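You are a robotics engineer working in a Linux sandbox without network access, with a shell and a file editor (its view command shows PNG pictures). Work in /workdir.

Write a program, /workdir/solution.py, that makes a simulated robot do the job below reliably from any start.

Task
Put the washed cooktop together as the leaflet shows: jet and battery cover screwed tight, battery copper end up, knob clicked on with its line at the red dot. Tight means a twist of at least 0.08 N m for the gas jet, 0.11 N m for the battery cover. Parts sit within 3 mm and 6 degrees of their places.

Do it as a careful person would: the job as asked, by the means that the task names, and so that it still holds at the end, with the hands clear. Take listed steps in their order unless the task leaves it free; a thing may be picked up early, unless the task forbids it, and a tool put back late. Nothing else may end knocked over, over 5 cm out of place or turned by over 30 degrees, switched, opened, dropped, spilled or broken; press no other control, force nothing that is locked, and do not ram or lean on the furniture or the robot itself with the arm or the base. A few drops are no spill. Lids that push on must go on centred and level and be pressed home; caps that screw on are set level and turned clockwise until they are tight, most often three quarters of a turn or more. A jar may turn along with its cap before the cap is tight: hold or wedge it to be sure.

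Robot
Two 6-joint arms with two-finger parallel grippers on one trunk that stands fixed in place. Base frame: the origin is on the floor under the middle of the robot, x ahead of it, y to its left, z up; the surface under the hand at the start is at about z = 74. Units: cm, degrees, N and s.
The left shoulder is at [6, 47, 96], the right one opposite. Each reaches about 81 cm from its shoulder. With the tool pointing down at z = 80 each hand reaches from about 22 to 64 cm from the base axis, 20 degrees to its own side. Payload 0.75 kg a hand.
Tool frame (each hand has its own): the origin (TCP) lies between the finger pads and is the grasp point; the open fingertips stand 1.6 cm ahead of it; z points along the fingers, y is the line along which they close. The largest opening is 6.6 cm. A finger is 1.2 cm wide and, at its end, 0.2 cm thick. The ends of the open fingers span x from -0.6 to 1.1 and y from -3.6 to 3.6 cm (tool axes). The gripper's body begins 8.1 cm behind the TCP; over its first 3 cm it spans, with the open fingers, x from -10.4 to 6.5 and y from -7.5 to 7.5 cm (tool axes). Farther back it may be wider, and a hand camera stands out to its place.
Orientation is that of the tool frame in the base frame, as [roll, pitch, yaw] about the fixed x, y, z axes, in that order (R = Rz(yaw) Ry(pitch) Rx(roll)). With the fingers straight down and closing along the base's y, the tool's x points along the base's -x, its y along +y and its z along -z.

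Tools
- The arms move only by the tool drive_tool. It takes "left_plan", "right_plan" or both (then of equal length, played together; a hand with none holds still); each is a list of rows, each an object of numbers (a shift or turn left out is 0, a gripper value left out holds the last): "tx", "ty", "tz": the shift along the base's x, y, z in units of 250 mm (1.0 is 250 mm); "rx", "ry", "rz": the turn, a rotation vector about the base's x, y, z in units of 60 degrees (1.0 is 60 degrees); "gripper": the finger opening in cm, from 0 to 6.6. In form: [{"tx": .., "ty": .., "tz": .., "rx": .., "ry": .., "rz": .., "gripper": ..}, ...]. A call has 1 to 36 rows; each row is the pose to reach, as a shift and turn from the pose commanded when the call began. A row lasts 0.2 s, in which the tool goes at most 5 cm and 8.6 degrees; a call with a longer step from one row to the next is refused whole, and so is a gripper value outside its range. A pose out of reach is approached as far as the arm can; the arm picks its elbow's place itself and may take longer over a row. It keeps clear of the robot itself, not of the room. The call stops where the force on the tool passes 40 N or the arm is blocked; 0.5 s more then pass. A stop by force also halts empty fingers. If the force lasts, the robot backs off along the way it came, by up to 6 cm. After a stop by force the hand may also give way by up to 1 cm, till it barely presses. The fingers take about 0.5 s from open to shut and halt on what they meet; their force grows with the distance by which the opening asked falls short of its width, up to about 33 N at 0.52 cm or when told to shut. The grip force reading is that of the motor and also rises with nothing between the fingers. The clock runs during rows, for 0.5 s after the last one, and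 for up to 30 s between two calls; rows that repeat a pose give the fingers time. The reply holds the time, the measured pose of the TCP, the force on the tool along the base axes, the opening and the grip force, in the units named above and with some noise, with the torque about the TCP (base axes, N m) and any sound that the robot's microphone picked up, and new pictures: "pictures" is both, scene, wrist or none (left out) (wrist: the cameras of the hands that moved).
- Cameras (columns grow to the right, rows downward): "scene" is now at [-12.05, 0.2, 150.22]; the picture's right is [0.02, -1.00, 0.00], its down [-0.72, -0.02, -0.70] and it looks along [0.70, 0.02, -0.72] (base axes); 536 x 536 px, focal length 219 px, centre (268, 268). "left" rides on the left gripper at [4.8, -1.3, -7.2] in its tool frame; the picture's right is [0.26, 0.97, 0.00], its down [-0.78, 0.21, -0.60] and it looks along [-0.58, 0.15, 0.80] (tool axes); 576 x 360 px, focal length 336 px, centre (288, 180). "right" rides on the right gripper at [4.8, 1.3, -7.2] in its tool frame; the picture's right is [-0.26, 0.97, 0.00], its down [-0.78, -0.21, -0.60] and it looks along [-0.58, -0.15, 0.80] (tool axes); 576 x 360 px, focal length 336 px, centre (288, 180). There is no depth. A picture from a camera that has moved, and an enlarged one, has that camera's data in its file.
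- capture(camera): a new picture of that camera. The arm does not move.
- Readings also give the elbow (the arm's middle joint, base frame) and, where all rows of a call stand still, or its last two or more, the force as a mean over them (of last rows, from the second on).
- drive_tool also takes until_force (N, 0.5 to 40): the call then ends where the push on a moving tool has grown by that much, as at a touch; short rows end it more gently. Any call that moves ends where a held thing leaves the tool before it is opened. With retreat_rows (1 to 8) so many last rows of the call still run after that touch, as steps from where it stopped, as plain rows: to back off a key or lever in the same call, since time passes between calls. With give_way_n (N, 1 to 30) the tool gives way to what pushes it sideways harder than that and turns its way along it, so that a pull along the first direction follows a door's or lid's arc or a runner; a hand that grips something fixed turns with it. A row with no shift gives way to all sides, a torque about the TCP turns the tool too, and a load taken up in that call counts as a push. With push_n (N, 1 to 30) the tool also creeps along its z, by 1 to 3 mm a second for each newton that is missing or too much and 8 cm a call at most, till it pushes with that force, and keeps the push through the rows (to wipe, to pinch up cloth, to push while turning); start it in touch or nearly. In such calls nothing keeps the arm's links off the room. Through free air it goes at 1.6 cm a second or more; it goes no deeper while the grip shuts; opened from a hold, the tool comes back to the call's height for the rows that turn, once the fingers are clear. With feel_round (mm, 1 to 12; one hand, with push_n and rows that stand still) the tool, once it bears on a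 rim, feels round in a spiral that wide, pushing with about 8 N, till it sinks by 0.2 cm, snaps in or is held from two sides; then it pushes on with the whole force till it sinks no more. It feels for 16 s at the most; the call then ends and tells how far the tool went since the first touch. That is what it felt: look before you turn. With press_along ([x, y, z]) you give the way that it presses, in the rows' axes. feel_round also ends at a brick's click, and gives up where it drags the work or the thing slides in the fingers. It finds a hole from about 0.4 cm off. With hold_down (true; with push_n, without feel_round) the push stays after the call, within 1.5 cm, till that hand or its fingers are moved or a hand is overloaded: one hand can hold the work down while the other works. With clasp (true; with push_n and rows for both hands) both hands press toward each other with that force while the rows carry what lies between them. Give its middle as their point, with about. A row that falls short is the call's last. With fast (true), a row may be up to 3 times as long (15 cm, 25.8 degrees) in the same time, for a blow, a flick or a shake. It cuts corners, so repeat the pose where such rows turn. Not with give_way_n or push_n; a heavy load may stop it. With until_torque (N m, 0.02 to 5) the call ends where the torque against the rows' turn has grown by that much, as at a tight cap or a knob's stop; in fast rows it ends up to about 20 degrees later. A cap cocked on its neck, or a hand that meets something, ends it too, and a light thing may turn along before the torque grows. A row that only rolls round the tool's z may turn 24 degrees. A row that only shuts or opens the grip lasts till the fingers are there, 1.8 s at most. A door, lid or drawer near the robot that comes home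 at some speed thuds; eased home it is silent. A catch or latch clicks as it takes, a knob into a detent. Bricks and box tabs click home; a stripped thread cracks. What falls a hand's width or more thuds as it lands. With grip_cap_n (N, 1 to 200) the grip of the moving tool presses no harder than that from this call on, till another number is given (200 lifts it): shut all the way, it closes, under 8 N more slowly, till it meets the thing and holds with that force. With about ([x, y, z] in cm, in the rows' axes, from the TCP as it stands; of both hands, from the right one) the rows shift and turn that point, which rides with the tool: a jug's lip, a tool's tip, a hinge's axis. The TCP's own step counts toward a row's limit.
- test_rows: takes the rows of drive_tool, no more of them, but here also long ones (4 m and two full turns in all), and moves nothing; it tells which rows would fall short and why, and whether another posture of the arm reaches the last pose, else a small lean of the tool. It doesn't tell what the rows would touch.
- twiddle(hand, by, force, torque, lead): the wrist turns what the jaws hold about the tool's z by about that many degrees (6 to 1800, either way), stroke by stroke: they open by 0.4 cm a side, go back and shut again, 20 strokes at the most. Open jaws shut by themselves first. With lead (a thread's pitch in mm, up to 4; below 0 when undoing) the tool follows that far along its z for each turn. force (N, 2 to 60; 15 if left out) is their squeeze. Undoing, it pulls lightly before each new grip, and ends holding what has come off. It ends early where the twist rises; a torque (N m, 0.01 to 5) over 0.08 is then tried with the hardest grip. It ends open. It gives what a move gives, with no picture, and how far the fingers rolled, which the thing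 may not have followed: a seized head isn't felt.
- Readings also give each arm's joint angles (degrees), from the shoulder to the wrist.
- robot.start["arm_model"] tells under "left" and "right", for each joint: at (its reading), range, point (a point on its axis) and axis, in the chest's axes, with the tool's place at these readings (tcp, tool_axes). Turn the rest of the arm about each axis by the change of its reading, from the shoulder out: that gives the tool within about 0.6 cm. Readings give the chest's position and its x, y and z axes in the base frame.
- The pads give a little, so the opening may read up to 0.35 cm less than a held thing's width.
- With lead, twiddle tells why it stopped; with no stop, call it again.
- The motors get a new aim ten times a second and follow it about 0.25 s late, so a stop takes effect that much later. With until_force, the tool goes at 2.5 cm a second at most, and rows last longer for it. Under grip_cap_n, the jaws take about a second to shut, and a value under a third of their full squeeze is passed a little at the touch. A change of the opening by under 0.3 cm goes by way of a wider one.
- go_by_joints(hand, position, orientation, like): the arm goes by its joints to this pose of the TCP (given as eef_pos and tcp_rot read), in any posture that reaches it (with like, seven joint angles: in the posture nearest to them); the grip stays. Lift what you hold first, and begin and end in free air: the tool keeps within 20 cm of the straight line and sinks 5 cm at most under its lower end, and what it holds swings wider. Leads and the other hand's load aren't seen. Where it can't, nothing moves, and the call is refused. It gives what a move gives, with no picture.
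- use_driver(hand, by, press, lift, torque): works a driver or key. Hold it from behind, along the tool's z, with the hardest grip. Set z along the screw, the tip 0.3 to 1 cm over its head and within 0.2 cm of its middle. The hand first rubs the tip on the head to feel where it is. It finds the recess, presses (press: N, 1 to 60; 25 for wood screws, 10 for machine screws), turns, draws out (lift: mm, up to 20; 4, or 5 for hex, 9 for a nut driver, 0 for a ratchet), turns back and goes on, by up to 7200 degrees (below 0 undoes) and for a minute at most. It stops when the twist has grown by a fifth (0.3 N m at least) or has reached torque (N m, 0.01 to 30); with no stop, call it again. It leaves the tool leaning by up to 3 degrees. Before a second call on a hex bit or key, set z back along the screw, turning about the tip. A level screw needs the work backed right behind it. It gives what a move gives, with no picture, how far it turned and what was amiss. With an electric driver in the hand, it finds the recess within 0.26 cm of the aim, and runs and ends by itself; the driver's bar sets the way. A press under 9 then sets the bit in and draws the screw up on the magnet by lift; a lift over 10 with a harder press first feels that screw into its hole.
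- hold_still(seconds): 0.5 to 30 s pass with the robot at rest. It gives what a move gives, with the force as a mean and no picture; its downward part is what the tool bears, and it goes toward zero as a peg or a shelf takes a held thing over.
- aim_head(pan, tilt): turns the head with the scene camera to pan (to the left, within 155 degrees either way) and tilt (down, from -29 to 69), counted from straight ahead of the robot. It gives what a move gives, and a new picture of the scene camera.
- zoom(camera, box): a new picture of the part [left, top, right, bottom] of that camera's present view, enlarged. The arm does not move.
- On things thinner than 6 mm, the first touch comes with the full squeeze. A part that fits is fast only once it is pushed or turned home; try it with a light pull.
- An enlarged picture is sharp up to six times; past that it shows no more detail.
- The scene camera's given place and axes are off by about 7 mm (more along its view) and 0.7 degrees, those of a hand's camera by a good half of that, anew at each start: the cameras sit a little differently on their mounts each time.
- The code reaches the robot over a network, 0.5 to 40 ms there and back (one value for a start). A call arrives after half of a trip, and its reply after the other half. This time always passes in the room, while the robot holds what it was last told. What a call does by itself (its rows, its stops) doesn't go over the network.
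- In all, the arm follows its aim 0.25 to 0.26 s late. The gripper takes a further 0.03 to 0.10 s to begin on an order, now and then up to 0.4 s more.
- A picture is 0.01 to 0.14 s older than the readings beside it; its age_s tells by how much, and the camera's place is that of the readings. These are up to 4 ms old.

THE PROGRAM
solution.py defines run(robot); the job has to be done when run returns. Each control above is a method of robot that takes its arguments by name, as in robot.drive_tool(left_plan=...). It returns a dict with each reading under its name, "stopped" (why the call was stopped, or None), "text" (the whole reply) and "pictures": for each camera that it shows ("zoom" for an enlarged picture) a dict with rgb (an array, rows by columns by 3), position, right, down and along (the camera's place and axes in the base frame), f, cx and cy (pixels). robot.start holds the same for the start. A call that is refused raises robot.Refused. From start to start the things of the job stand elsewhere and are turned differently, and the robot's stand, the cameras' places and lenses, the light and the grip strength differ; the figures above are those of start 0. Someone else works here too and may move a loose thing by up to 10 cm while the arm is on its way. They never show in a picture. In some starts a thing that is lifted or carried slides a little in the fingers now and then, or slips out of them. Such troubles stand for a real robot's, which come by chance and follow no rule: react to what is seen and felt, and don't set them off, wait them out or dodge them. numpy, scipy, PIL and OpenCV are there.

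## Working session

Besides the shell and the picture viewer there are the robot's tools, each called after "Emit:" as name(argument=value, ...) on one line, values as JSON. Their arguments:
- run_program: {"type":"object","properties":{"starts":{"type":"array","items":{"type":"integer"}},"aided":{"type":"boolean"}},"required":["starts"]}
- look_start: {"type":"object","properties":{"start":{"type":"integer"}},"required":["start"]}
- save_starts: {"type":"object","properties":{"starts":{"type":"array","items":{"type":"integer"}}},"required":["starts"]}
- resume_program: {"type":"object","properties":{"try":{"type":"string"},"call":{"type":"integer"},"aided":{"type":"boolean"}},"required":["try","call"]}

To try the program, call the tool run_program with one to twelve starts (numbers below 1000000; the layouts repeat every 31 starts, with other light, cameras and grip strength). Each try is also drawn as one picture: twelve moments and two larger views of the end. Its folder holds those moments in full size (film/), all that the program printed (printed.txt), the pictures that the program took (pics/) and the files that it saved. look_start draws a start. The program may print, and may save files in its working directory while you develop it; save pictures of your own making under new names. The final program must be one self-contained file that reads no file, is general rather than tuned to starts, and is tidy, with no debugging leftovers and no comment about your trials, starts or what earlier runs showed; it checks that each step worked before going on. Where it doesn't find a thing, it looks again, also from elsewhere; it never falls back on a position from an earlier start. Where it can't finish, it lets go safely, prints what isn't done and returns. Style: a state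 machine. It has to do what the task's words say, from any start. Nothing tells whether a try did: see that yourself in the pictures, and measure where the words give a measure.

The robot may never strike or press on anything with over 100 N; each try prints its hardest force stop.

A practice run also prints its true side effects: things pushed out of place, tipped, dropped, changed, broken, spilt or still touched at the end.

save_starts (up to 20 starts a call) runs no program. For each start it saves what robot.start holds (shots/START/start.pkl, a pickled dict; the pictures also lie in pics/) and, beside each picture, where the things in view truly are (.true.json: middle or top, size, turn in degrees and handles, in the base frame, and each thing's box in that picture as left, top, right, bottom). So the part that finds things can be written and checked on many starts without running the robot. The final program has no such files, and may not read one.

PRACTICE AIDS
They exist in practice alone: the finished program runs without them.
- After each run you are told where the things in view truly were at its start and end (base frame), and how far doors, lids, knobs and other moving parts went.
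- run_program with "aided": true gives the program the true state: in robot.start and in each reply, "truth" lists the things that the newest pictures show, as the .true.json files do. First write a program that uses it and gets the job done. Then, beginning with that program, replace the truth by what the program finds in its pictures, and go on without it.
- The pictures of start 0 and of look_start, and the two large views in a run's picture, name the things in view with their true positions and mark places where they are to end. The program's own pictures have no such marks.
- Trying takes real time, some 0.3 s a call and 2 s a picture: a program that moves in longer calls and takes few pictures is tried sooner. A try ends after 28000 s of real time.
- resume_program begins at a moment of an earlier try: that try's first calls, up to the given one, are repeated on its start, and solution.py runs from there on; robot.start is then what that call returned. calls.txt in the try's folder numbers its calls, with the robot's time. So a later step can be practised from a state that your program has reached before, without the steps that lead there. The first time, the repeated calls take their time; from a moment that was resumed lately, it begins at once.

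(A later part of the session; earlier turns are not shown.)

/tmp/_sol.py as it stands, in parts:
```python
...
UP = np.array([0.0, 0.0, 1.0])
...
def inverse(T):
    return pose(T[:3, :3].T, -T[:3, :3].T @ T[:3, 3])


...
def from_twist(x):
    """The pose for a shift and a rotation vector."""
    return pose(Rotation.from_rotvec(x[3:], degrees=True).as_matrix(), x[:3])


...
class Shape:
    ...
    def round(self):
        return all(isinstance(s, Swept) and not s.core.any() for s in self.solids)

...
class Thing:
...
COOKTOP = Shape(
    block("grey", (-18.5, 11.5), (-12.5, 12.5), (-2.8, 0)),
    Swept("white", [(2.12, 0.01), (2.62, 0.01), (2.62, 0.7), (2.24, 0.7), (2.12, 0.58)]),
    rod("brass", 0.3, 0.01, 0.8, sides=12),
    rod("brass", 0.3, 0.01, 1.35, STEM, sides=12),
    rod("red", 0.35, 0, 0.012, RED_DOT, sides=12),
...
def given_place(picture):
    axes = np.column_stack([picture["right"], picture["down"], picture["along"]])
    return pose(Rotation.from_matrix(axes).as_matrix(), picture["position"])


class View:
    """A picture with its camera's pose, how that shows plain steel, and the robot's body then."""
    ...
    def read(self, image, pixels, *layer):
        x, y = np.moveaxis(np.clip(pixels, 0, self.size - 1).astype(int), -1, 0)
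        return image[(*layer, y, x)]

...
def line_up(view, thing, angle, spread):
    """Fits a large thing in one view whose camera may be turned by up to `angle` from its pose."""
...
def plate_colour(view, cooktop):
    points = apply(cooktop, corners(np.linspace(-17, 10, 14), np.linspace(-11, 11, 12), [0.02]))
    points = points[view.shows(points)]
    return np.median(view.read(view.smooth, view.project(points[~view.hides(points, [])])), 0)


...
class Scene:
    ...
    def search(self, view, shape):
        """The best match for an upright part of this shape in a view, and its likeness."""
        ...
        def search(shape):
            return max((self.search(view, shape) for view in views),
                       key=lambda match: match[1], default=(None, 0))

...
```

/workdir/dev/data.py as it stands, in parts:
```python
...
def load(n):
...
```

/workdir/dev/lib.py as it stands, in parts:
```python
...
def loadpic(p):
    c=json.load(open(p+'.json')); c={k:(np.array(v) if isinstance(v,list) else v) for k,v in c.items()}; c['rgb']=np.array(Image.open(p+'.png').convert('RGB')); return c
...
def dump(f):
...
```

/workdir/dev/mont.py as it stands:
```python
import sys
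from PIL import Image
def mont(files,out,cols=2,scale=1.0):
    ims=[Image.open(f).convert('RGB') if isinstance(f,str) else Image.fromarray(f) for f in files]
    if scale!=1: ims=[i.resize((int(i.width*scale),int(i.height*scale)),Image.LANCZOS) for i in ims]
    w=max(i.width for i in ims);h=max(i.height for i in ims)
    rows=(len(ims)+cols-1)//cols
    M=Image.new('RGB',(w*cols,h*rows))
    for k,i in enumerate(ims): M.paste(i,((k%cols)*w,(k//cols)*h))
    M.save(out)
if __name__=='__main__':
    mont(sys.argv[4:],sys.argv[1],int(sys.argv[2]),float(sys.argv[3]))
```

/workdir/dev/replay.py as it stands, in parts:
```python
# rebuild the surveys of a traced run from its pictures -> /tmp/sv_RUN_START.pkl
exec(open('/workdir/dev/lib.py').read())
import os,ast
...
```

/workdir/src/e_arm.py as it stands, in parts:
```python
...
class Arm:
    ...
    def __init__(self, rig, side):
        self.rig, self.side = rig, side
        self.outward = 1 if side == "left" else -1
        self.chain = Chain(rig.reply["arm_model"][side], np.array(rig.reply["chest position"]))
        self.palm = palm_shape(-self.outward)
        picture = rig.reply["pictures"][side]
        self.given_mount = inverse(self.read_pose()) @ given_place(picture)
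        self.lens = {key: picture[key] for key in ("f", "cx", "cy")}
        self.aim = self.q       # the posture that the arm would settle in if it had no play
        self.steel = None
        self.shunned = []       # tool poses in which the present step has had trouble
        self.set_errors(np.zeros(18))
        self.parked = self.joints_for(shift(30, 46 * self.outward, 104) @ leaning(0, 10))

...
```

```bash
cd /workdir; for n in 0 2 4 6 8 9 11 14; do echo "== $n"; awk '/ DROP /{print; w=1} /TRUTH/{if(w){print; w=0}} /GAVE UP/{print}' runs/029_start$n/trace.txt | cut -c1-250; done
```

```text
== 0
 267.5 DROP gas jet at [ 2.48 -0.27 13.39]
 274.8   TRUTH o004_survey.jpg [('drip guard', [0.2, 35.5, -5.6], 0), ('flame ring', [-5.3, 22.4, -5.7], 0), ('burner crown', [-17.6, 27.8, -4.9], 0), ('burner cap', [1.6, -24.3, -5.4], 25), ('pan support fi', [-16.9, -23.9, -2.2], 1), ('pan support 
 834.2 DROP flame ring at [-0.03 -0.    6.89]
 842.1   TRUTH o024_survey.jpg [('drip guard', [-0.1, -0.6, 0.8], 0), ('burner cup', [-0.2, -0.7, 1.9], 0), ('flame ring', [-0.2, -0.6, 3.9], 0), ('burner crown', [-17.6, 27.8, -4.9], 0), ('burner cap', [1.6, -24.3, -5.4], 25), ('pan support fi', [-1
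1160.2 GAVE UP flame ring
1218.4 DROP burner crown at [-0.41  4.04 13.37]
1229.2   TRUTH o034_survey.jpg [('drip guard', [-0.2, -0.6, 0.8], 0), ('burner cup', [-0.2, -0.7, 1.9], 0), ('flame ring', [-0.2, -0.8, 3.9], 0), ('burner crown', [-2.4, 3.4, 1.8], 180), ('burner cap', [1.6, -24.3, -5.4], 25), ('pan support fi', [-16
1600.5 GAVE UP burner crown
3441.1 GAVE UP burner cap
3790.1 DROP pan support 3 at [-5.25  4.1   9.06]
3797.2   TRUTH o102_survey.jpg [('drip guard', [-0.1, -0.7, 0.8], 0), ('burner cup', [-0.2, -0.8, 1.9], 0), ('flame ring', [-0.2, -0.8, 3.9], 0), ('burner crown', [-2.4, 3.4, 1.8], 180), ('burner cap', [-0.2, -0.9, 4.0], 0), ('pan support fi', [2.1, 
4433.4 GAVE UP pan support 4
== 2
 524.1 DROP drip guard at [ 6.75 12.58  5.54]
 531.1   TRUTH o008_survey.jpg [('drip guard', [8.3, 15.1, -1.3], 42), ('burner crown', [1.8, 20.3, -4.9], 0), ('burner cap', [5.6, -29.4, -5.5], 0), ('pan support fi', [-16.8, -24.0, -2.2], 1), ('pan support fi', [-10.8, -24.2, -2.2], 1), ('pan supp
 678.1 DROP burner cup at [ 6.09 10.43  7.64]
 685.4   TRUTH o018_survey.jpg [('drip guard', [-0.6, -0.1, 0.8], 0), ('burner cup', [6.0, 10.2, 1.9], 0), ('flame ring', [-6.9, 19.9, -5.7], 0), ('burner crown', [1.3, 20.9, -4.9], 0), ('burner cap', [5.6, -29.4, -5.5], 0), ('pan support fi', [-16.8
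 792.6 DROP flame ring at [-0.41  4.    9.91]
 799.8   TRUTH o025_survey.jpg [('drip guard', [-0.7, -0.0, 0.8], 0), ('burner cup', [-0.7, -0.2, 1.9], 0), ('flame ring', [-0.7, 4.1, 2.6], 40), ('burner cap', [5.6, -29.4, -5.5], 0), ('pan support fi', [-16.8, -24.0, -2.2], 1), ('pan support fi', [
1148.8 GAVE UP flame ring
1186.5 DROP burner crown at [ 0.41 -0.36 11.05]
1194.3   TRUTH o036_survey.jpg [('drip guard', [-0.7, -0.0, 0.8], 0), ('burner cup', [-0.7, -0.2, 1.9], 0), ('flame ring', [-0.7, 4.1, 2.6], 40), ('burner crown', [-0.7, -0.2, 4.9], 55), ('burner cap', [5.6, -29.4, -5.5], 0), ('pan support fi', [-16.
1546.5 GAVE UP burner crown
1585.2 DROP burner cap at [ 1.63 -4.56 10.82]
1592.8   TRUTH o047_survey.jpg [('drip guard', [-0.6, -0.0, 0.8], 0), ('burner cup', [-0.7, -0.1, 1.9], 0), ('flame ring', [-0.7, 4.1, 2.7], 42), ('burner crown', [-0.8, -0.1, 4.9], 54), ('burner cap', [0.7, -4.5, 1.3], 18), ('pan support fi', [-16.8
2775.7 GAVE UP burner cap
2893.4 DROP pan support 2 at [ 3.5   3.36 18.07]
2902.0   TRUTH o083_survey.jpg [('drip guard', [-0.7, -0.0, 0.8], 0), ('burner cup', [-0.7, -0.2, 1.9], 0), ('flame ring', [-0.9, 4.1, 2.7], 41), ('burner crown', [-0.8, -0.1, 4.9], 54), ('burner cap', [0.7, -4.5, 1.3], 25), ('pan support fi', [-16.8
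3690.1 GAVE UP pan support 4
3809.4 DROP knob at [-13.89  -6.83   5.33]
3817.7   TRUTH o114_survey.jpg [('drip guard', [-0.7, -0.0, 0.8], 0), ('burner cup', [-0.7, -0.2, 1.9], 0), ('flame ring', [-0.9, 4.1, 2.7], 41), ('burner crown', [-0.8, -0.1, 4.9], 54), ('burner cap', [0.7, -4.5, 1.3], 25), ('pan support fi', [1.5, 
== 4
 199.2 DROP gas jet at [10.32 -6.97  9.04]
 206.3   TRUTH o003_survey.jpg [('burner cap', [7.6, -43.7, -5.4], 25), ('pan support fi', [-12.0, -37.1, -2.2], 1), ('pan support fi', [-6.0, -37.0, -2.2], 1), ('gas jet', [10.8, -7.0, 1.0], 0)]
 559.2 DROP drip guard at [ 2.3  -0.2  15.04]
 566.2   TRUTH o011_survey.jpg [('drip guard', [1.5, -0.4, 1.4], 5), ('burner cap', [7.6, -43.7, -5.4], 25), ('pan support fi', [-12.0, -37.1, -2.2], 1), ('pan support fi', [-6.0, -37.0, -2.2], 1)]
 691.0 DROP burner cup at [-1.32  2.65  5.57]
 699.1   TRUTH o020_survey.jpg [('burner cup', [-1.3, 3.5, 2.4], 7), ('burner cap', [7.6, -43.7, -5.4], 25), ('pan support fi', [-12.0, -37.1, -2.2], 1), ('pan support fi', [-6.0, -37.0, -2.2], 1), ('gas knob', [5.8, -30.5, -5.0], 0)]
1583.9 GAVE UP burner cup
1624.9 DROP flame ring at [ 1.61  0.59 15.65]
1632.6   TRUTH o033_survey.jpg [('burner cup', [-1.8, 3.7, 2.4], 7), ('flame ring', [3.3, -0.1, 1.9], 19), ('burner cap', [7.6, -43.7, -5.4], 25), ('pan support fi', [-12.3, -24.1, -2.2], 1), ('pan support fi', [-0.3, -23.8, -2.2], 1), ('pan support 
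1960.9 GAVE UP flame ring
2393.6 GAVE UP burner crown
4192.9 GAVE UP burner cap
4235.4 DROP pan support 1 at [ 7.04 -0.16  7.84]
4246.4   TRUTH o107_survey.jpg [('drip guard', [0.5, -0.1, 0.8], 0), ('burner cup', [-1.9, 3.8, 2.4], 6), ('flame ring', [4.2, -0.1, 1.2], 5), ('burner crown', [-1.9, -3.8, 1.8], 180), ('burner cap', [-0.8, -0.9, 2.1], 103), ('pan support fi', [5.5, 
5215.6 GAVE UP pan support 1
5263.2 DROP pan support 2 at [ 0.78  3.7  16.69]
5270.8   TRUTH o152_survey.jpg [('drip guard', [0.5, -0.1, 0.8], 0), ('burner cup', [-2.2, 3.6, 2.4], 6), ('flame ring', [4.2, -0.1, 1.2], 5), ('burner crown', [-2.0, -3.9, 1.8], 180), ('burner cap', [-0.8, -0.9, 2.1], 103), ('pan support fi', [5.6, 
6939.0 GAVE UP pan support 5
7910.2 GAVE UP pan support 3
8078.6 GAVE UP pan support 4
8193.6 DROP knob at [-13.58  -6.23   7.14]
8200.2   TRUTH o236_survey.jpg [('drip guard', [0.5, -0.1, 0.8], 0), ('burner cup', [-2.3, 3.6, 2.4], 6), ('flame ring', [4.2, -0.1, 1.2], 5), ('burner crown', [-2.0, -3.9, 1.8], 180), ('burner cap', [-0.8, -0.9, 2.1], 103), ('pan support fi', [5.6, 
9780.4 GAVE UP knob
9835.7 DROP battery cover at [-13.35   8.27   5.29]
9843.4   TRUTH o268_survey.jpg [('drip guard', [0.5, -0.1, 0.8], 0), ('burner cup', [-2.3, 3.6, 2.4], 6), ('flame ring', [4.2, -0.1, 1.2], 5), ('burner crown', [-2.0, -3.9, 1.8], 180), ('burner cap', [-0.8, -0.9, 2.1], 103), ('pan support fi', [5.6, 
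== 6
 597.4 DROP burner cup at [-1.74 10.85  6.29]
 604.5   TRUTH o013_survey.jpg [('burner cup', [-2.7, 22.9, -4.5], 180)]
 942.5 DROP burner cap at [ 3.38 -7.2   7.86]
 949.6   TRUTH o030_survey.jpg [('burner cap', [4.3, -1.0, 1.2], 180)]
2224.1 GAVE UP burner cap
2267.0 DROP pan support 1 at [ 6.88 -0.21 12.83]
2274.6   TRUTH o052_survey.jpg [('burner cap', [4.3, -1.0, 1.2], 180), ('pan support fi', [6.9, -0.1, 4.7], 6)]
2955.7 GAVE UP pan support 1
3537.0 DROP knob at [-15.47  -9.52  16.1 ]
3543.2   TRUTH o112_survey.jpg [('burner cap', [4.3, -0.8, 1.2], 180), ('pan support fi', [7.1, 0.2, 4.1], 2), ('gas knob', [-14.3, -8.9, 1.4], 0)]
5164.3 GAVE UP knob
5217.8 DROP battery cover at [-13.32  10.29   9.04]
5224.4   TRUTH o134_survey.jpg [('burner cap', [4.3, -0.8, 1.2], 180), ('pan support fi', [7.1, 0.2, 4.1], 2), ('battery cover', [-13.2, 10.4, 1.3], 0), ('gas knob', [-14.3, -8.9, 1.4], 0)]
== 8
 593.3 DROP burner cup at [1.44 3.6  6.17]
 600.6   TRUTH o013_survey.jpg [('burner cup', [2.2, 3.7, 2.4], 6)]
1522.9 GAVE UP burner cup
1557.9 DROP flame ring at [-0.46  0.29  6.66]
1565.7   TRUTH o026_survey.jpg [('burner cup', [2.3, 3.8, 2.4], 6), ('flame ring', [0.1, -0.3, 2.7], 52)]
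1907.6 GAVE UP flame ring
1959.8 DROP burner crown at [-5.54 11.32  5.62]
1966.4   TRUTH o037_survey.jpg [('burner cup', [2.3, 3.8, 2.4], 6), ('flame ring', [0.1, -0.3, 2.7], 52), ('burner crown', [-3.9, 11.5, 1.5], 0)]
2374.2 GAVE UP burner crown
2414.7 DROP burner cap at [  8.91 -11.81   7.13]
2421.4   TRUTH o053_survey.jpg [('burner cup', [2.5, 3.8, 2.9], 69), ('flame ring', [0.3, -1.6, 1.4], 8), ('burner crown', [0.5, -2.1, 2.6], 49), ('burner cap', [20.1, -5.3, -4.9], 129)]
2609.9 GAVE UP burner cap
2649.1 DROP pan support 1 at [ 0.48 -5.68  8.74]
2659.0   TRUTH o072_survey.jpg [('burner cup', [2.5, 3.8, 2.9], 68), ('flame ring', [0.3, -1.6, 1.4], 8), ('burner crown', [0.5, -2.1, 2.6], 50), ('pan support fi', [-2.2, -4.9, 1.8], 57)]
3513.2 GAVE UP pan support 4
3638.8 DROP knob at [ -7.36 -10.46   9.31]
3645.2   TRUTH o106_survey.jpg [('burner cup', [2.5, 3.8, 2.9], 68), ('flame ring', [0.3, -1.6, 1.4], 8), ('burner crown', [0.5, -2.1, 2.6], 50), ('pan support fi', [-2.2, -4.9, 1.8], 57), ('gas knob', [-6.8, -10.4, 1.4], 0)]
== 9
 203.9 DROP gas jet at [-0.2  -0.26  4.22]
 212.4   TRUTH o003_survey.jpg [('gas jet', [-0.7, -1.4, 1.2], 61)]
 566.2 GAVE UP gas jet
1172.8 GAVE UP burner cup
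1215.5 DROP flame ring at [-0.34  0.03  6.35]
1223.3   TRUTH o040_survey.jpg [('flame ring', [-0.3, -0.2, 1.4], 0), ('gas jet', [-0.8, -1.2, 1.0], 85)]
1577.5 GAVE UP flame ring
1633.8 DROP burner crown at [-0.03 -0.07  8.35]
1645.6   TRUTH o051_survey.jpg [('flame ring', [-0.3, -0.2, 1.4], 0), ('burner crown', [-0.5, 0.4, 2.8], 30), ('gas jet', [-0.7, -1.2, 0.9], 86)]
1982.7 GAVE UP burner crown
3382.9 GAVE UP burner cap
3427.2 DROP pan support 1 at [ 6.94 -0.36 13.47]
3436.2   TRUTH o102_survey.jpg [('flame ring', [-0.3, -0.2, 1.4], 0), ('burner crown', [-0.5, 0.5, 2.8], 31), ('burner cap', [2.9, -3.7, 1.2], 180), ('pan support fi', [8.2, -1.5, 2.3], 94), ('gas jet', [-0.7, -1.2, 0.9], 86)]
== 11
 768.3 DROP burner crown at [ 0.5   3.52 11.52]
 779.4   TRUTH o022_survey.jpg [('drip guard', [-0.7, -0.8, 0.8], 0), ('burner cup', [-0.8, -0.8, 1.9], 0), ('flame ring', [-0.9, -0.7, 3.9], 0), ('burner crown', [-2.2, 10.1, 1.7], 90), ('burner cap', [13.0, -17.9, -5.0], 0), ('pan support fi', [-11
1185.4 DROP pan support 5 at [  3.88 -12.36   8.6 ]
1192.0   TRUTH o042_survey.jpg [('drip guard', [-0.7, -0.8, 0.8], 0), ('burner cup', [-0.8, -0.8, 1.9], 0), ('flame ring', [-0.9, -0.7, 3.9], 0), ('burner crown', [-0.8, -0.8, 4.5], 0), ('burner cap', [-0.8, -0.9, 6.2], 0), ('pan support fi', [6.3, -
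1581.9 DROP pan support 4 at [-5.65 -0.93 17.77]
1588.9   TRUTH o057_survey.jpg [('drip guard', [-0.7, -0.7, 0.8], 0), ('burner cup', [-0.8, -0.8, 1.9], 0), ('flame ring', [-0.9, -0.7, 3.9], 0), ('burner crown', [-0.8, -0.8, 4.5], 0), ('burner cap', [-0.8, -0.9, 6.2], 0), ('pan support fi', [6.3, -
3098.3 GAVE UP pan support 4
3212.3 DROP knob at [ -5.68 -10.76   7.23]
3218.3   TRUTH o092_survey.jpg [('drip guard', [-0.7, -0.7, 0.8], 0), ('burner cup', [-0.8, -0.8, 1.9], 0), ('flame ring', [-0.9, -0.7, 3.9], 0), ('burner crown', [-0.8, -0.8, 4.5], 0), ('burner cap', [-0.8, -0.9, 6.2], 0), ('pan support fi', [6.3, -
3431.2 GAVE UP knob
== 14
 638.2 DROP flame ring at [0.82 1.46 6.52]
 645.8   TRUTH o017_survey.jpg [('flame ring', [6.2, 6.1, 1.7], 158), ('burner cap', [19.1, -45.0, -5.9], 0)]
 855.8 DROP burner cap at [ 0.74 -0.89  8.87]
 863.2   TRUTH o030_survey.jpg [('burner cap', [0.5, -0.9, 6.9], 0)]
2295.1 DROP pan support 1 at [-3.85 -9.99 13.35]
2303.5   TRUTH o063_survey.jpg [('pan support fi', [-10.0, -23.3, -5.9], 90)]
2724.3 DROP pan support 3 at [-5.86  4.26  8.04]
2902.4 DROP pan support 4 at [-8.07 -4.81 10.09]
2909.0   TRUTH o092_survey.jpg [('pan support fi', [-7.1, -7.5, 0.5], 90)]
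3994.2 GAVE UP pan support 4
4579.3 GAVE UP knob
```

```bash
cd /workdir/runs; python3 ../dev/mont.py /tmp/m.png 4 1 029_start0/o024_survey.jpg 029_start0/o034_survey.jpg 029_start2/o025_survey.jpg 029_start6/o030_survey.jpg 029_start6/o112_survey.jpg 029_start8/o013_survey.jpg 029_start9/o003_survey.jpg 029_start11/o057_survey.jpg 029_start11/o092_survey.jpg 029_start14/o030_survey.jpg 029_start14/o092_survey.jpg 029_start4/o020_survey.jpg
```

```text
(no output)
```

View /tmp/m.png

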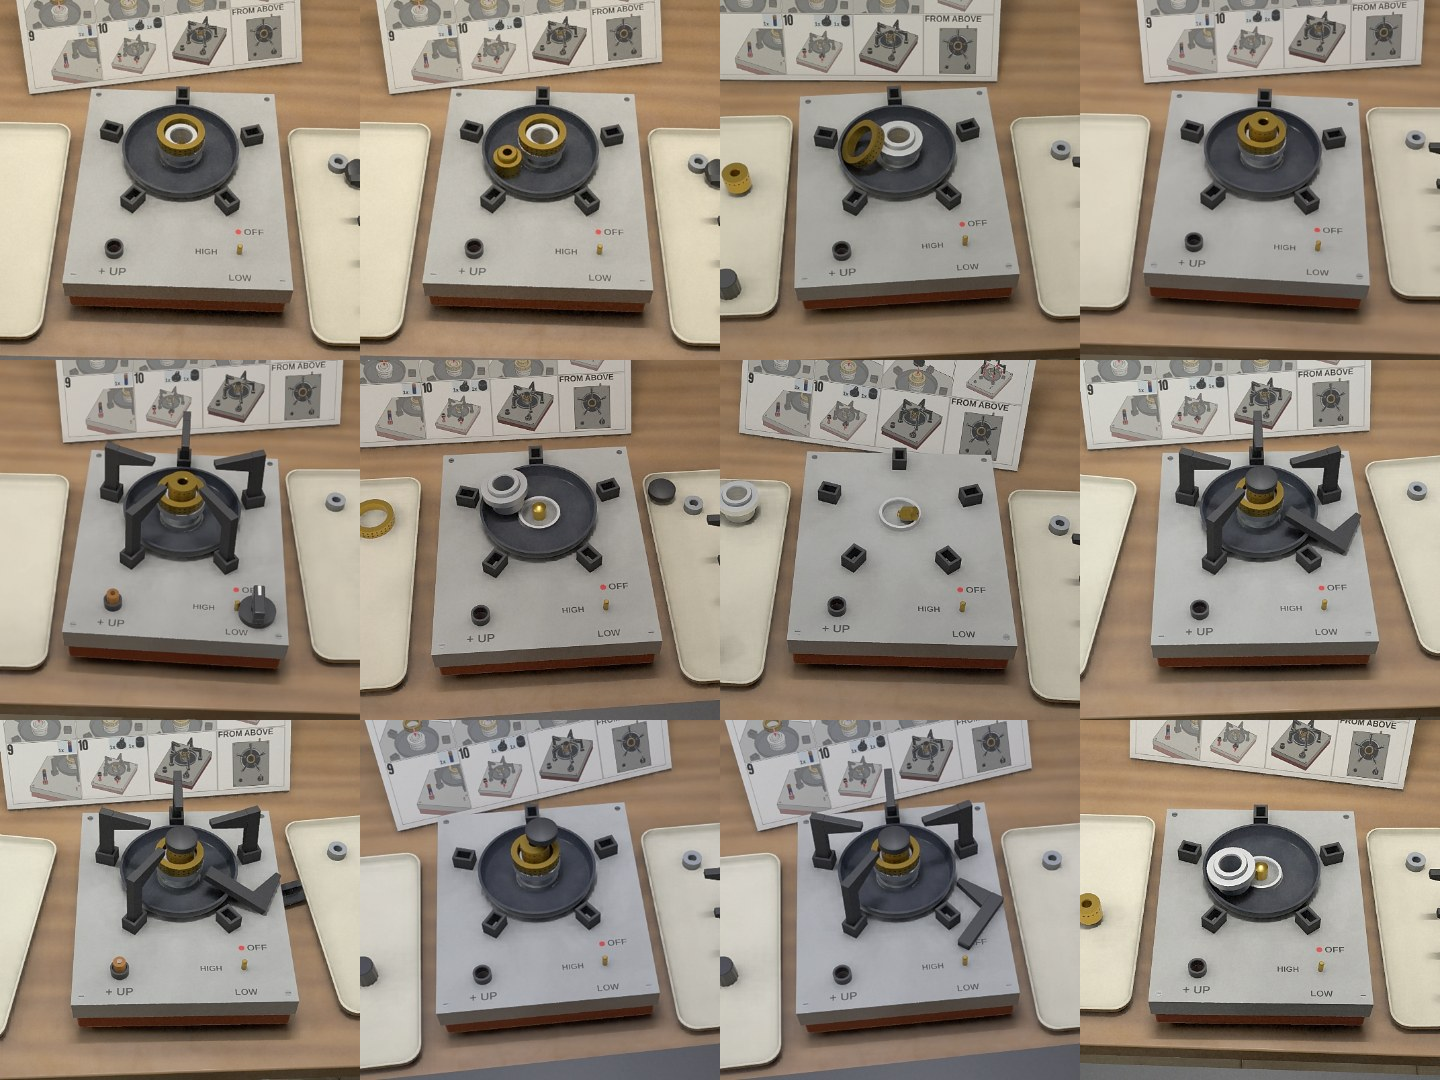

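```bash
cd /workdir; awk '$1>3536 && $1<3900' runs/029_start6/trace.txt | grep -v "push\|TRUTH" | cut -c1-190 | head -30; echo; awk '$1>2902 && $1<3100' runs/029_start14/trace.txt | grep -v "push\|TRUTH" | cut -c1-190 | head -24; echo;  awk '$1>593 && $1<900' runs/029_start8/trace.txt | grep -v "push\|TRUTH" | cut -c1-190 | head -30; grep -h " W " runs/029_start{6,14,8}/trace.txt
```

```text
3537.0 DROP knob at [-15.47  -9.52  16.1 ]
3538.1   SOUND heard: thud
3538.1   grip right 3.38 -> 3.39 0.1 
3539.2   grip right 0 -> 0.0 25.4 
3539.2 TROUBLE test drop
3539.2 RECOVER knob
3539.2 SURVEY knob
3543.2   sought ['knob'] () got [] cpu 7.03
3563.4      hunt knob [ 34.32 -28.81  75.  ] 8 -> 0.18 [ 35.94 -25.99  76.25] 58.75 cpu 5.67
3587.1      hunt knob [ 34.12 -22.27  75.  ] 8 -> 0.27 [ 32.3  -19.32  78.12] 123.56 cpu 7.26
3607.3      hunt knob [ 32.3  -19.32  78.12] 2 -> 0.21 [ 36.5  -19.54  78.52] 77.29 cpu 6.28
3607.3   snap o113_closer_knob.jpg score 0.07 moved [   1.67   -0.07   -0.64  -33.45 -145.14   51.77] at [ 36.48 -19.58  78.55] tilt 77.64
3623.0      search knob 0.34 [77.86 38.38 75.4 ]
3623.0   sought ['knob'] () got [] cpu 4.05
3631.0   sought ['knob'] () got [] cpu 1.9
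3635.3   sought ['knob'] () got [] cpu 2.83
3640.4   sought ['knob'] () got [] cpu 2.65
3645.8      search knob 0.39 [ 81.92 -24.95  75.4 ]
3645.8   sought ['knob'] () got [] cpu 2.47
3651.2   sought ['knob'] () got [] cpu 2.65
3656.5      search knob 0.31 [ 46.98 -16.07  75.4 ]
3656.5   sought ['knob'] () got [] cpu 3.6
3662.4      search knob 0.34 [ 71.2  -43.47  75.4 ]
3662.4   sought ['knob'] () got [] cpu 2.41
3678.8      hunt knob [ 34.32 -28.81  75.  ] 8 -> 0.23 [ 33.61 -25.4   76.26] 123.34 cpu 6.26
3703.1      hunt knob [ 34.12 -22.27  75.  ] 8 -> 0.27 [ 31.99 -19.79  78.59] 123.18 cpu 6.82
3722.9      hunt knob [ 31.99 -19.79  78.59] 2 -> 0.24 [ 33.86 -21.72  81.71] 93.91 cpu 5.68
3722.9   snap o114_closer_knob.jpg score 0.03 moved [  -2.28    1.15   -5.45 -155.72   15.05   76.72] at [ 30.78 -18.6   75.29] tilt 4.28
3745.2      hunt knob [ 34.55 -33.63  75.  ] 8 -> 0.14 [ 35.96 -35.95  76.59] 58.31 cpu 6.35
3761.2      hunt knob [ 34.7  -38.36  75.  ] 8 -> 0.12 [ 35.99 -38.39  76.63] 58.18 cpu 6.72

2902.4 DROP pan support 4 at [-8.07 -4.81 10.09]
2903.5   grip right 2.6 -> 2.55 0.1 
2904.7   grip right 0 -> 0.0 26.3 
2904.7 TROUBLE test drop
2904.7 RECOVER pan support 4
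2904.7 SURVEY pan support 4
2909.0   sought ['support'] () got [] cpu 0.9
2934.7      hunt support [ 29.29 -58.43  75.  ] 8 -> 0.2 [ 24.8  -60.31  76.6 ] 114.0 cpu 3.19
2946.6   sought ['support'] () got [] cpu 0.16
2951.0   sought ['support'] () got [] cpu 0.16
2954.2   sought ['support'] () got [] cpu 1.95
2958.8   sought ['support'] () got [] cpu 2.18
2964.0   sought ['support'] () got [] cpu 1.19
2968.8   sought ['support'] () got [] cpu 1.45
2972.8      search support 0.41 [ 38.81 -24.17  78.6 ]
2972.8   sought ['support'] () got [] cpu 1.37
2976.6   sought ['support'] () got [] cpu 0.87
3001.3      hunt support [ 29.29 -58.43  75.  ] 8 -> 0.35 [ 25.69 -63.42  75.21] 90.97 cpu 2.53
3017.7      hunt support [ 25.69 -63.42  75.21] 2 -> 0.17 [ 22.72 -61.06  76.56] 51.97 cpu 2.52
3017.7   snap o093_closer_support.jpg score 0.11 moved [-1.51  2.32  0.44 69.99  2.78 -1.68] at [ 24.3  -63.25  77.18] tilt 88.79
3017.7   found [('cover', [36.3, 20.7, 75.7], 0), ('knob', [51.8, -33.6, 75.8], 0), ('battery', [41.1, -44.1, 76.9], 0)] missing ['support'] furn [('tray', [39.2, 29.0]), ('rack_tray', [39.2
3017.7   cpu 29.89
3017.7 CHOOSE pan support 4
3017.7 TROUBLE the pan support 4 is not to be seen

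 593.3 DROP burner cup at [1.44 3.6  6.17]
 594.2   grip left 6.6 -> 6.59 0.1 
 595.5   grip left 0 -> 0.0 24.4 
 595.5 TROUBLE test drop
 595.5 RECOVER burner cup
 595.5 SURVEY burner cup
 600.6   sought ['cup'] () got [] cpu 2.53
 615.0      hunt cup [47.71 33.57 75.4 ] 8 -> 0.07 [50.57 34.01 77.09] 33.85 cpu 7.15
 627.7      hunt cup [40.75 39.72 75.4 ] 8 -> 0.08 [37.93 42.17 77.72] 121.48 cpu 6.32
 639.1      search cup 0.68 [54.93 47.74 76.3 ]
 639.1   sought ['cup'] () got ['cup'] cpu 0.63
 639.1   found [('support', [28.9, -25.0, 78.6], 0), ('support', [34.9, -25.0, 78.6], 0), ('support', [40.8, -25.0, 78.6], 0), ('support', [28.9, -38.0, 78.6], 0), ('support', [34.9, -38.0, 
 639.1   cpu 22.4
 639.1 CHOOSE burner cup
 652.3      hunt cup [54.93 47.74 76.3 ] 2 -> 0.16 [58.15 52.3  79.52] 12.75 cpu 2.93
 652.3   snap o014_closer_cup.jpg score 0.01 moved [ 0.33 -0.66 -0.29 -1.14 -2.92  0.  ] at [55.17 47.12 76.  ] tilt 3.13
 652.3 TROUBLE the burner cup is not where it was
 652.3 RECOVER burner cup
 652.3 SURVEY burner cup
 661.1   sought ['cup'] () got [] cpu 2.42
 675.1      hunt cup [47.83 33.76 75.4 ] 8 -> 0.06 [49.34 34.17 77.58] 32.53 cpu 7.72
 686.8      hunt cup [44.03 31.78 75.4 ] 8 -> 0.05 [47.3  32.55 76.82] 28.29 cpu 7.25
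 699.1      search cup 0.59 [46.92  6.46 82.7 ]
 699.1   sought ['cup'] () got ['cup'] cpu 0.62
 699.1   found [('support', [28.9, -25.0, 78.6], 0), ('support', [34.9, -25.0, 78.6], 0), ('support', [40.8, -25.0, 78.6], 0), ('support', [28.9, -38.0, 78.6], 0), ('support', [34.9, -38.0, 
 699.1   cpu 23.43
 699.1 CHOOSE burner cup
 714.3      hunt cup [46.92  6.46 82.7 ] 2 -> 0.51 [52.55  7.93 87.8 ] 41.61 cpu 5.43
 714.3   snap o016_closer_cup.jpg score 0.19 moved [  0.98   0.65   1.93  67.64 -23.62  -0.  ] at [47.31  5.4  83.33] tilt 71.64
 714.3 TROUBLE the burner cup is not where it was
 130.9   W [52.94 -1.99 80.8   0.    0.   -2.07]
 133.8   W [44.62 -1.62 80.8  -0.   -0.   -0.55]
 132.8   W [44.33 -1.3  80.8  -0.    0.    0.03]
```

```bash
cd /workdir; awk '$1>2230 && $1<3100' runs/029_start6/trace.txt | grep -v "push\|TRUTH\|found\|circle\|sought\|search" | cut -c1-175 | head -130
```

```text
2243.6   snap o050_closer_support.jpg score 0.75 moved [-0.01  0.05 -0.02 -0.13 -0.2  -0.01] at [ 41.71 -25.91  78.58] tilt 0.12
2243.6 PICK pan support 1 q2=72 right str0 pinch3 lean48 az-89 cost1.4
2247.7   snap o051_pick_support.jpg score 0.67 moved [-0.01 -0.04  0.02 -0.12  0.21 -0.11] at [ 41.73 -25.94  78.6 ] tilt 0.37
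2256.9   advance left 0.01 dt 8.1
2258.1   grip right 0 -> 0.93 32.6 
2260.8 CARRY pan support 1
2267.0 DROP pan support 1 at [ 6.88 -0.21 12.83]
2267.9   grip right 2.6 -> 2.63 0.1 
2269.0   grip right 0 -> 0.0 24.3 
2269.0 TROUBLE test drop
2269.0 RECOVER pan support 1
2269.0 SURVEY pan support 1
2311.6   cpu 15.72
2311.6 CHOOSE pan support 1
2332.2   snap o053_closer_support.jpg score 0.74 moved [-0.05  0.03 -0.02 -0.39 -0.1  -0.18] at [ 41.87 -38.91  78.57] tilt 0.4
2332.2 PICK pan support 1 q2=99 right str0 pinch2 lean54 az-89 cost0.8
2340.2   snap o054_pick_support.jpg score 0.71 moved [ 0.02 -0.01 -0.01  0.24 -0.18  0.17] at [ 41.87 -38.94  78.57] tilt 0.1
2350.4   advance left -0.12 dt 9.1
2353.5   grip right 0 -> 0.93 32.8 
2356.2 CARRY pan support 1
2366.2 ALIGN pan support 1 q2=37 right str0 pinch2 lean53 az-2 cost2.3
2374.2   reg 0.82 [ 0.05 -0.    0.02]
2374.2   reg 0.94 [ 0.07  0.06 -0.01]
2374.2   reg 0.83 [ 0.06  0.06 -0.07]
2374.2   snap o055_align_support.jpg score 0.31 moved [ 0.08 -0.13  0.06 -1.55 -1.58  1.14] at [60.47 -3.55 86.92] tilt 2.84
2374.2   snap o056_align_support.jpg score 0.64 moved [  9.09  -0.65   0.4   -5.08 -72.11   2.08] at [61.93 -3.6  87.12] tilt 23.47
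2374.2   misplacement [ 3.73  3.39 23.51]
2374.2 TROUBLE the pan support 1 has shifted in the hand
2374.2 RECOVER pan support 1
2377.7 CARRY pan support 1
2377.7 HAND_OVER pan support 1
2408.1   reg 0.97 [0.02 0.03 0.02]
2408.1   reg 0.87 [ 0.04  0.04 -0.  ]
2408.1   reg 0.82 [0.02 0.03 0.02]
2408.1   snap o057_hand_over_support.jpg score 0.68 moved [ 0.05 -0.02  0.05  0.2   0.01 -0.46] at [39.83 -0.21 97.29] tilt 24.45
2423.7   advance left 0.04 dt 7.3
2424.8   grip left 0 -> 0.93 33.4 
2425.7   grip right 2.1 -> 2.13 0.1 
2428.2 CARRY pan support 1
2428.2 HAND_OVER pan support 1
2444.9   reg 0.0 [ 0.  0. -0.]
2444.9   reg 0.85 [-0.    0.03 -0.01]
2444.9   reg 1.0 [0.05 0.02 0.01]
2444.9   snap o058_hand_over_support.jpg score 0.71 moved [-0.07 -0.21 -0.09 -0.98  0.34  0.81] at [38.89  0.44 97.29] tilt 22.94
2466.8   advance left -0.0 dt 7.3
2467.9   grip right 0 -> 0.93 33.5 
2469.0   grip left 2.1 -> 2.13 0.0 
2471.5 CARRY pan support 1
2496.5 ALIGN pan support 1 q2=51 right str0 pinch3 lean59 az-2 cost2.4
2503.9   reg 0.78 [0.05 0.02 0.03]
2503.9   reg 0.91 [ 0.07  0.07 -0.04]
2503.9   reg 0.8 [ 0.05  0.08 -0.03]
2503.9   snap o059_align_support.jpg score 0.64 moved [ 0.27  0.36 -0.03  1.46 -1.34  2.28] at [59.91 -1.69 87.9 ] tilt 2.38
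2503.9   misplacement [0.77 2.98 3.34]
2509.2   settle right [-0.3   0.29 -0.13 -0.03  0.61  0.51] dt 5.3
2509.2   reg 0.97 [0.07 0.08 0.02]
2509.2   reg 0.79 [ 0.06  0.11 -0.03]
2509.2   snap o060_align_support.jpg score 0.62 moved [ 0.15  0.46  0.07  1.98 -0.72  0.82] at [59.86 -1.7  87.44] tilt 1.94
2509.2   misplacement [0.77 2.44 2.37]
2515.9   settle right [-0.14  0.17 -0.08 -0.45 -0.15 -0.25] dt 6.7
2515.9   reg 0.85 [0.08 0.09 0.02]
2515.9   reg 0.77 [ 0.07  0.12 -0.04]
2515.9   snap o061_align_support.jpg score 0.65 moved [ 0.03  0.58 -0.02  2.86  0.05  2.77] at [59.91 -1.78 87.4 ] tilt 2.42
2515.9   misplacement [0.76 2.41 3.49]
2520.2   settle right [-0.03  0.04 -0.11 -0.57 -0.58 -0.17] dt 4.3
2520.2 INSERT pan support 1
2541.6   advance left 0.88 dt 21.4
2541.6 TROUBLE the pan support 1 does not go in
2541.6 RECOVER pan support 1
2543.9 CARRY pan support 1
2543.9   COOKTOP moved [-0.04 -0.15  0.    0.   -0.   -0.33] o062_cooktop.jpg
2554.8 ALIGN pan support 1 q2=33 right str0 pinch3 lean58 az-12 cost4.5
2562.6   reg 1.0 [ 0.01 -0.   -0.  ]
2562.6   reg 0.88 [-0.02  0.    0.01]
2562.6   reg 0.84 [ 0.03  0.   -0.02]
2562.6   snap o063_align_support.jpg score 0.35 moved [-0.25  0.13  0.09  1.38  1.25  0.1 ] at [59.83 -2.29 88.81] tilt 1.61
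2562.6   snap o064_align_support.jpg score 0.47 moved [  8.88  -2.21   1.55 -14.41 -59.76   3.8 ] at [60.76 -2.99 88.85] tilt 14.87
2562.6   misplacement [ 2.    4.56 15.2 ]
2562.6 TROUBLE the pan support 1 has shifted in the hand
2562.6 RECOVER pan support 1
2566.5 CARRY pan support 1
2566.5 HAND_OVER pan support 1
2590.8   reg 0.0 [0. 0. 0.]
2590.8   reg 0.92 [ 0.02 -0.    0.  ]
2590.8   reg 0.96 [0.02 0.   0.  ]
2590.8   snap o065_hand_over_support.jpg score 0.52 moved [-0.04  0.03  0.12  1.01  0.59 -0.08] at [ 40.15   2.36 100.09] tilt 102.72
2590.8   snap o066_hand_over_support.jpg score 0.54 moved [ -2.38   1.49  -7.28 -46.59   1.14  14.88] at [ 39.94   2.54 100.14] tilt 101.23
2605.0   advance left 0.05 dt 8.2
2606.1   grip left 0 -> 0.93 33.5 
2607.0   grip right 2.1 -> 2.13 0.1 
2609.5 CARRY pan support 1
2609.5 HAND_OVER pan support 1
2623.0   reg 0.87 [-0.    0.01 -0.02]
2623.0   reg 0.94 [-0.03 -0.05 -0.06]
2623.0   reg 0.88 [-0.01  0.01  0.  ]
2623.0   snap o067_hand_over_support.jpg score 0.61 moved [-0.12  0.03 -0.    1.06 -0.25  1.14] at [ 39.89   2.35 100.73] tilt 115.06
2640.7   advance left -0.05 dt 7.3
2641.8   grip right 0 -> 0.93 33.0 
2642.7   grip left 2.1 -> 2.13 0.0 
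2645.2 CARRY pan support 1
2662.5 ALIGN pan support 1 q2=54 right str0 pinch3 lean65 az-2 cost2.2
2670.4   reg 0.0 [ 0. -0.  0.]
2670.4   reg 0.87 [-0.01  0.02 -0.02]
2670.4   reg 0.86 [ 0.01  0.02 -0.03]
2670.4   snap o068_align_support.jpg score 0.33 moved [-0.59  0.39  0.38  1.89  0.73 -2.48] at [59.91 -2.76 88.36] tilt 1.84
2670.4   snap o069_align_support.jpg score 0.66 moved [-2.5   0.11 -4.32  0.93 30.77  0.04] at [61.26 -3.16 88.5 ] tilt 17.3
2670.4   misplacement [ 2.56  4.37 17.3 ]
2679.8   settle right [-0.1  -0.26 -0.2  -1.06 -0.14 -0.34] dt 9.4
2679.8   reg 0.91 [ 0.  0. -0.]
2679.8   reg 0.9 [ 0.03  0.01 -0.03]
2679.8   snap o070_align_support.jpg score 0.38 moved [-0.05  0.13  0.81 -1.13 -2.89  0.84] at [59.6  -2.44 87.98] tilt 3.75
2679.8   snap o071_align_support.jpg score 0.6 moved [-1.55 -0.   -3.25  1.68 23.14 -0.9 ] at [61.4  -2.72 88.31] tilt 25.01
2679.8   misplacement [ 3.01  4.68 25.04]
2679.8 TROUBLE the pan support 1 has shifted in the hand
2679.8 RECOVER pan support 1
2682.6 PUT_DOWN pan support 1
2695.0   snap o072_put_down_support.jpg score 0.68 moved [ 0.38 -0.3   0.2  -1.67 -2.61  0.21] at [ 33.23 -51.68  80.85] tilt 3.59
2702.1   advance left 0.03 dt 5.5
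2704.1   grip right 2.1 -> 2.13 0.0 
2706.0 CHOOSE pan support 1
2716.3   snap o073_closer_support.jpg score 0.68 moved [  0.75  -1.41   0.64 -51.63 -29.12  -0.25] at [ 34.19 -52.71  74.83] tilt 58.11
2716.3 PICK pan support 1 q2=135 right str0 pinch0 lean4 az-62 cost0.1
2725.0   snap o074_pick_support.jpg score 0.68 moved [ 0.    0.04  0.01  0.29 -0.24 -0.09] at [ 34.2  -52.66  74.85] tilt 57.99
2735.2   advance left -0.06 dt 9.1
2736.3   grip right 0 -> 0.93 33.1 
2739.0 CARRY pan support 1
2739.0 HAND_OVER pan support 1
2756.1   reg 1.0 [-0.   -0.01 -0.01]
2756.1   reg 0.89 [-0. -0.  0.]
2756.1   reg 0.88 [-0.01 -0.03  0.01]
```

```bash
cd /workdir; cat > dev/drops_replay.py <<'E'
# head views of the first survey after each test drop -> /tmp/dr.pkl
exec(open('/workdir/dev/lib.py').read())
import os,ast
NAME={'gas':'jet','drip':'guard','burner cup':'cup','flame':'ring','burner crown':'crown','burner cap':'cap','pan':'support','battery cover':'cover','battery':'battery','knob':'knob'}
out=[]
for d in sorted(glob.glob('/workdir/runs/%s_start*'%sys.argv[1])):
    names=sorted([f[:-5] for f in os.listdir(d+'/pics') if f.endswith('.json') and 'true' not in f and not f.startswith('000')],key=lambda s:int(s.split('_')[0]))
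    times=[float(l.split()[1]) for l in open(d+'/calls.txt') if l.split()[-1] in('zoom','capture')]
    assert len(times)==len(names),(len(times),len(names))
    L=open(d+'/trace.txt').read().split('\n')
    W=from_twist(np.array(re.search(r'W \[(.*)\]',[l for l in L if ' W [' in l][0])[1].split(),float))
    p=loadpic(f'{d}/pics/{names[0]}'); hv=View(p,given_place(p)); f=line_up(hv,Thing(COOKTOP,W),2.5,np.ones(6)); head=W@inverse(f.pose)@hv.place; hs=plate_colour(hv,f.pose)
    def heads(t,skip):
        k=[i for i,x in enumerate(times) if x>=t-.01 and 'zoom' in names[i] and json.load(open(f'{d}/pics/{names[i]}.json'))['position'][2]>140][skip:skip+7]
        return [f'{d}/pics/{names[i]}' for i in k]
    t0=float([l for l in L if ' SURVEY ' in l][0].split()[0]); back=heads(t0,1)
    first=dump(sorted(glob.glob(d+'/o*_closer_*.pkl'))[0]); gave=False
    for i,l in enumerate(L):
        m=re.search(r'snap (o\d+_(pick)_\w+).jpg',l)
        if m: last=m[1]
        gave|='GAVE UP' in l
        if ' DROP ' in l:
            t=float(l.split()[0]); tr=[x for x in L[i:] if ' TRUTH ' in x][0]; T=ast.literal_eval(tr[tr.index('['):])
            D=dump(f'{d}/{last}.pkl'); name=l.split('DROP ')[1].split(' at')[0]
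            out.append(dict(run=os.path.basename(d),t=t,name=name,shape=D['shape'],W=D['W'],head=head,steel=hs,views=heads(t,2),back=back,backthings=first['things']+[(first['shape'],first['found'])],things=D['things'],truth=[x for x in T if name[:9] in x[0] or name=='knob' and 'knob' in x[0]],clean=not gave))
pickle.dump(out,open('/tmp/dr.pkl','wb')); print(len(out))
E
python3 dev/drops_replay.py 029; python3 - <<'E'
import pickle,json
D=pickle.load(open('/tmp/dr.pkl','rb'))
d=D[1]; print([ (v.split('/')[-1],round(json.load(open(v+'.json'))['f'])) for v in d['views']]); print([ (v.split('/')[-1],round(json.load(open(v+'.json'))['f'])) for v in d['back']]); print([n for n,_ in d['things']])
E
```

```text
43
[('491_zoom', 379), ('492_zoom', 834), ('493_zoom', 929), ('494_zoom', 1115), ('495_zoom', 982), ('496_zoom', 1170), ('497_zoom', 884)]
[('065_zoom', 379), ('066_zoom', 834), ('067_zoom', 929), ('068_zoom', 1115), ('069_zoom', 982), ('070_zoom', 1170), ('071_zoom', 884)]
['cooktop', 'cooktop_foot', 'tray', 'rack_tray', 'table', 'trunk', 'leaflet', 'wall', 'support', 'support', 'support', 'support', 'support', 'cap', 'knob', 'crown', 'cover', 'battery', 'jet', 'guard', 'cup']
```

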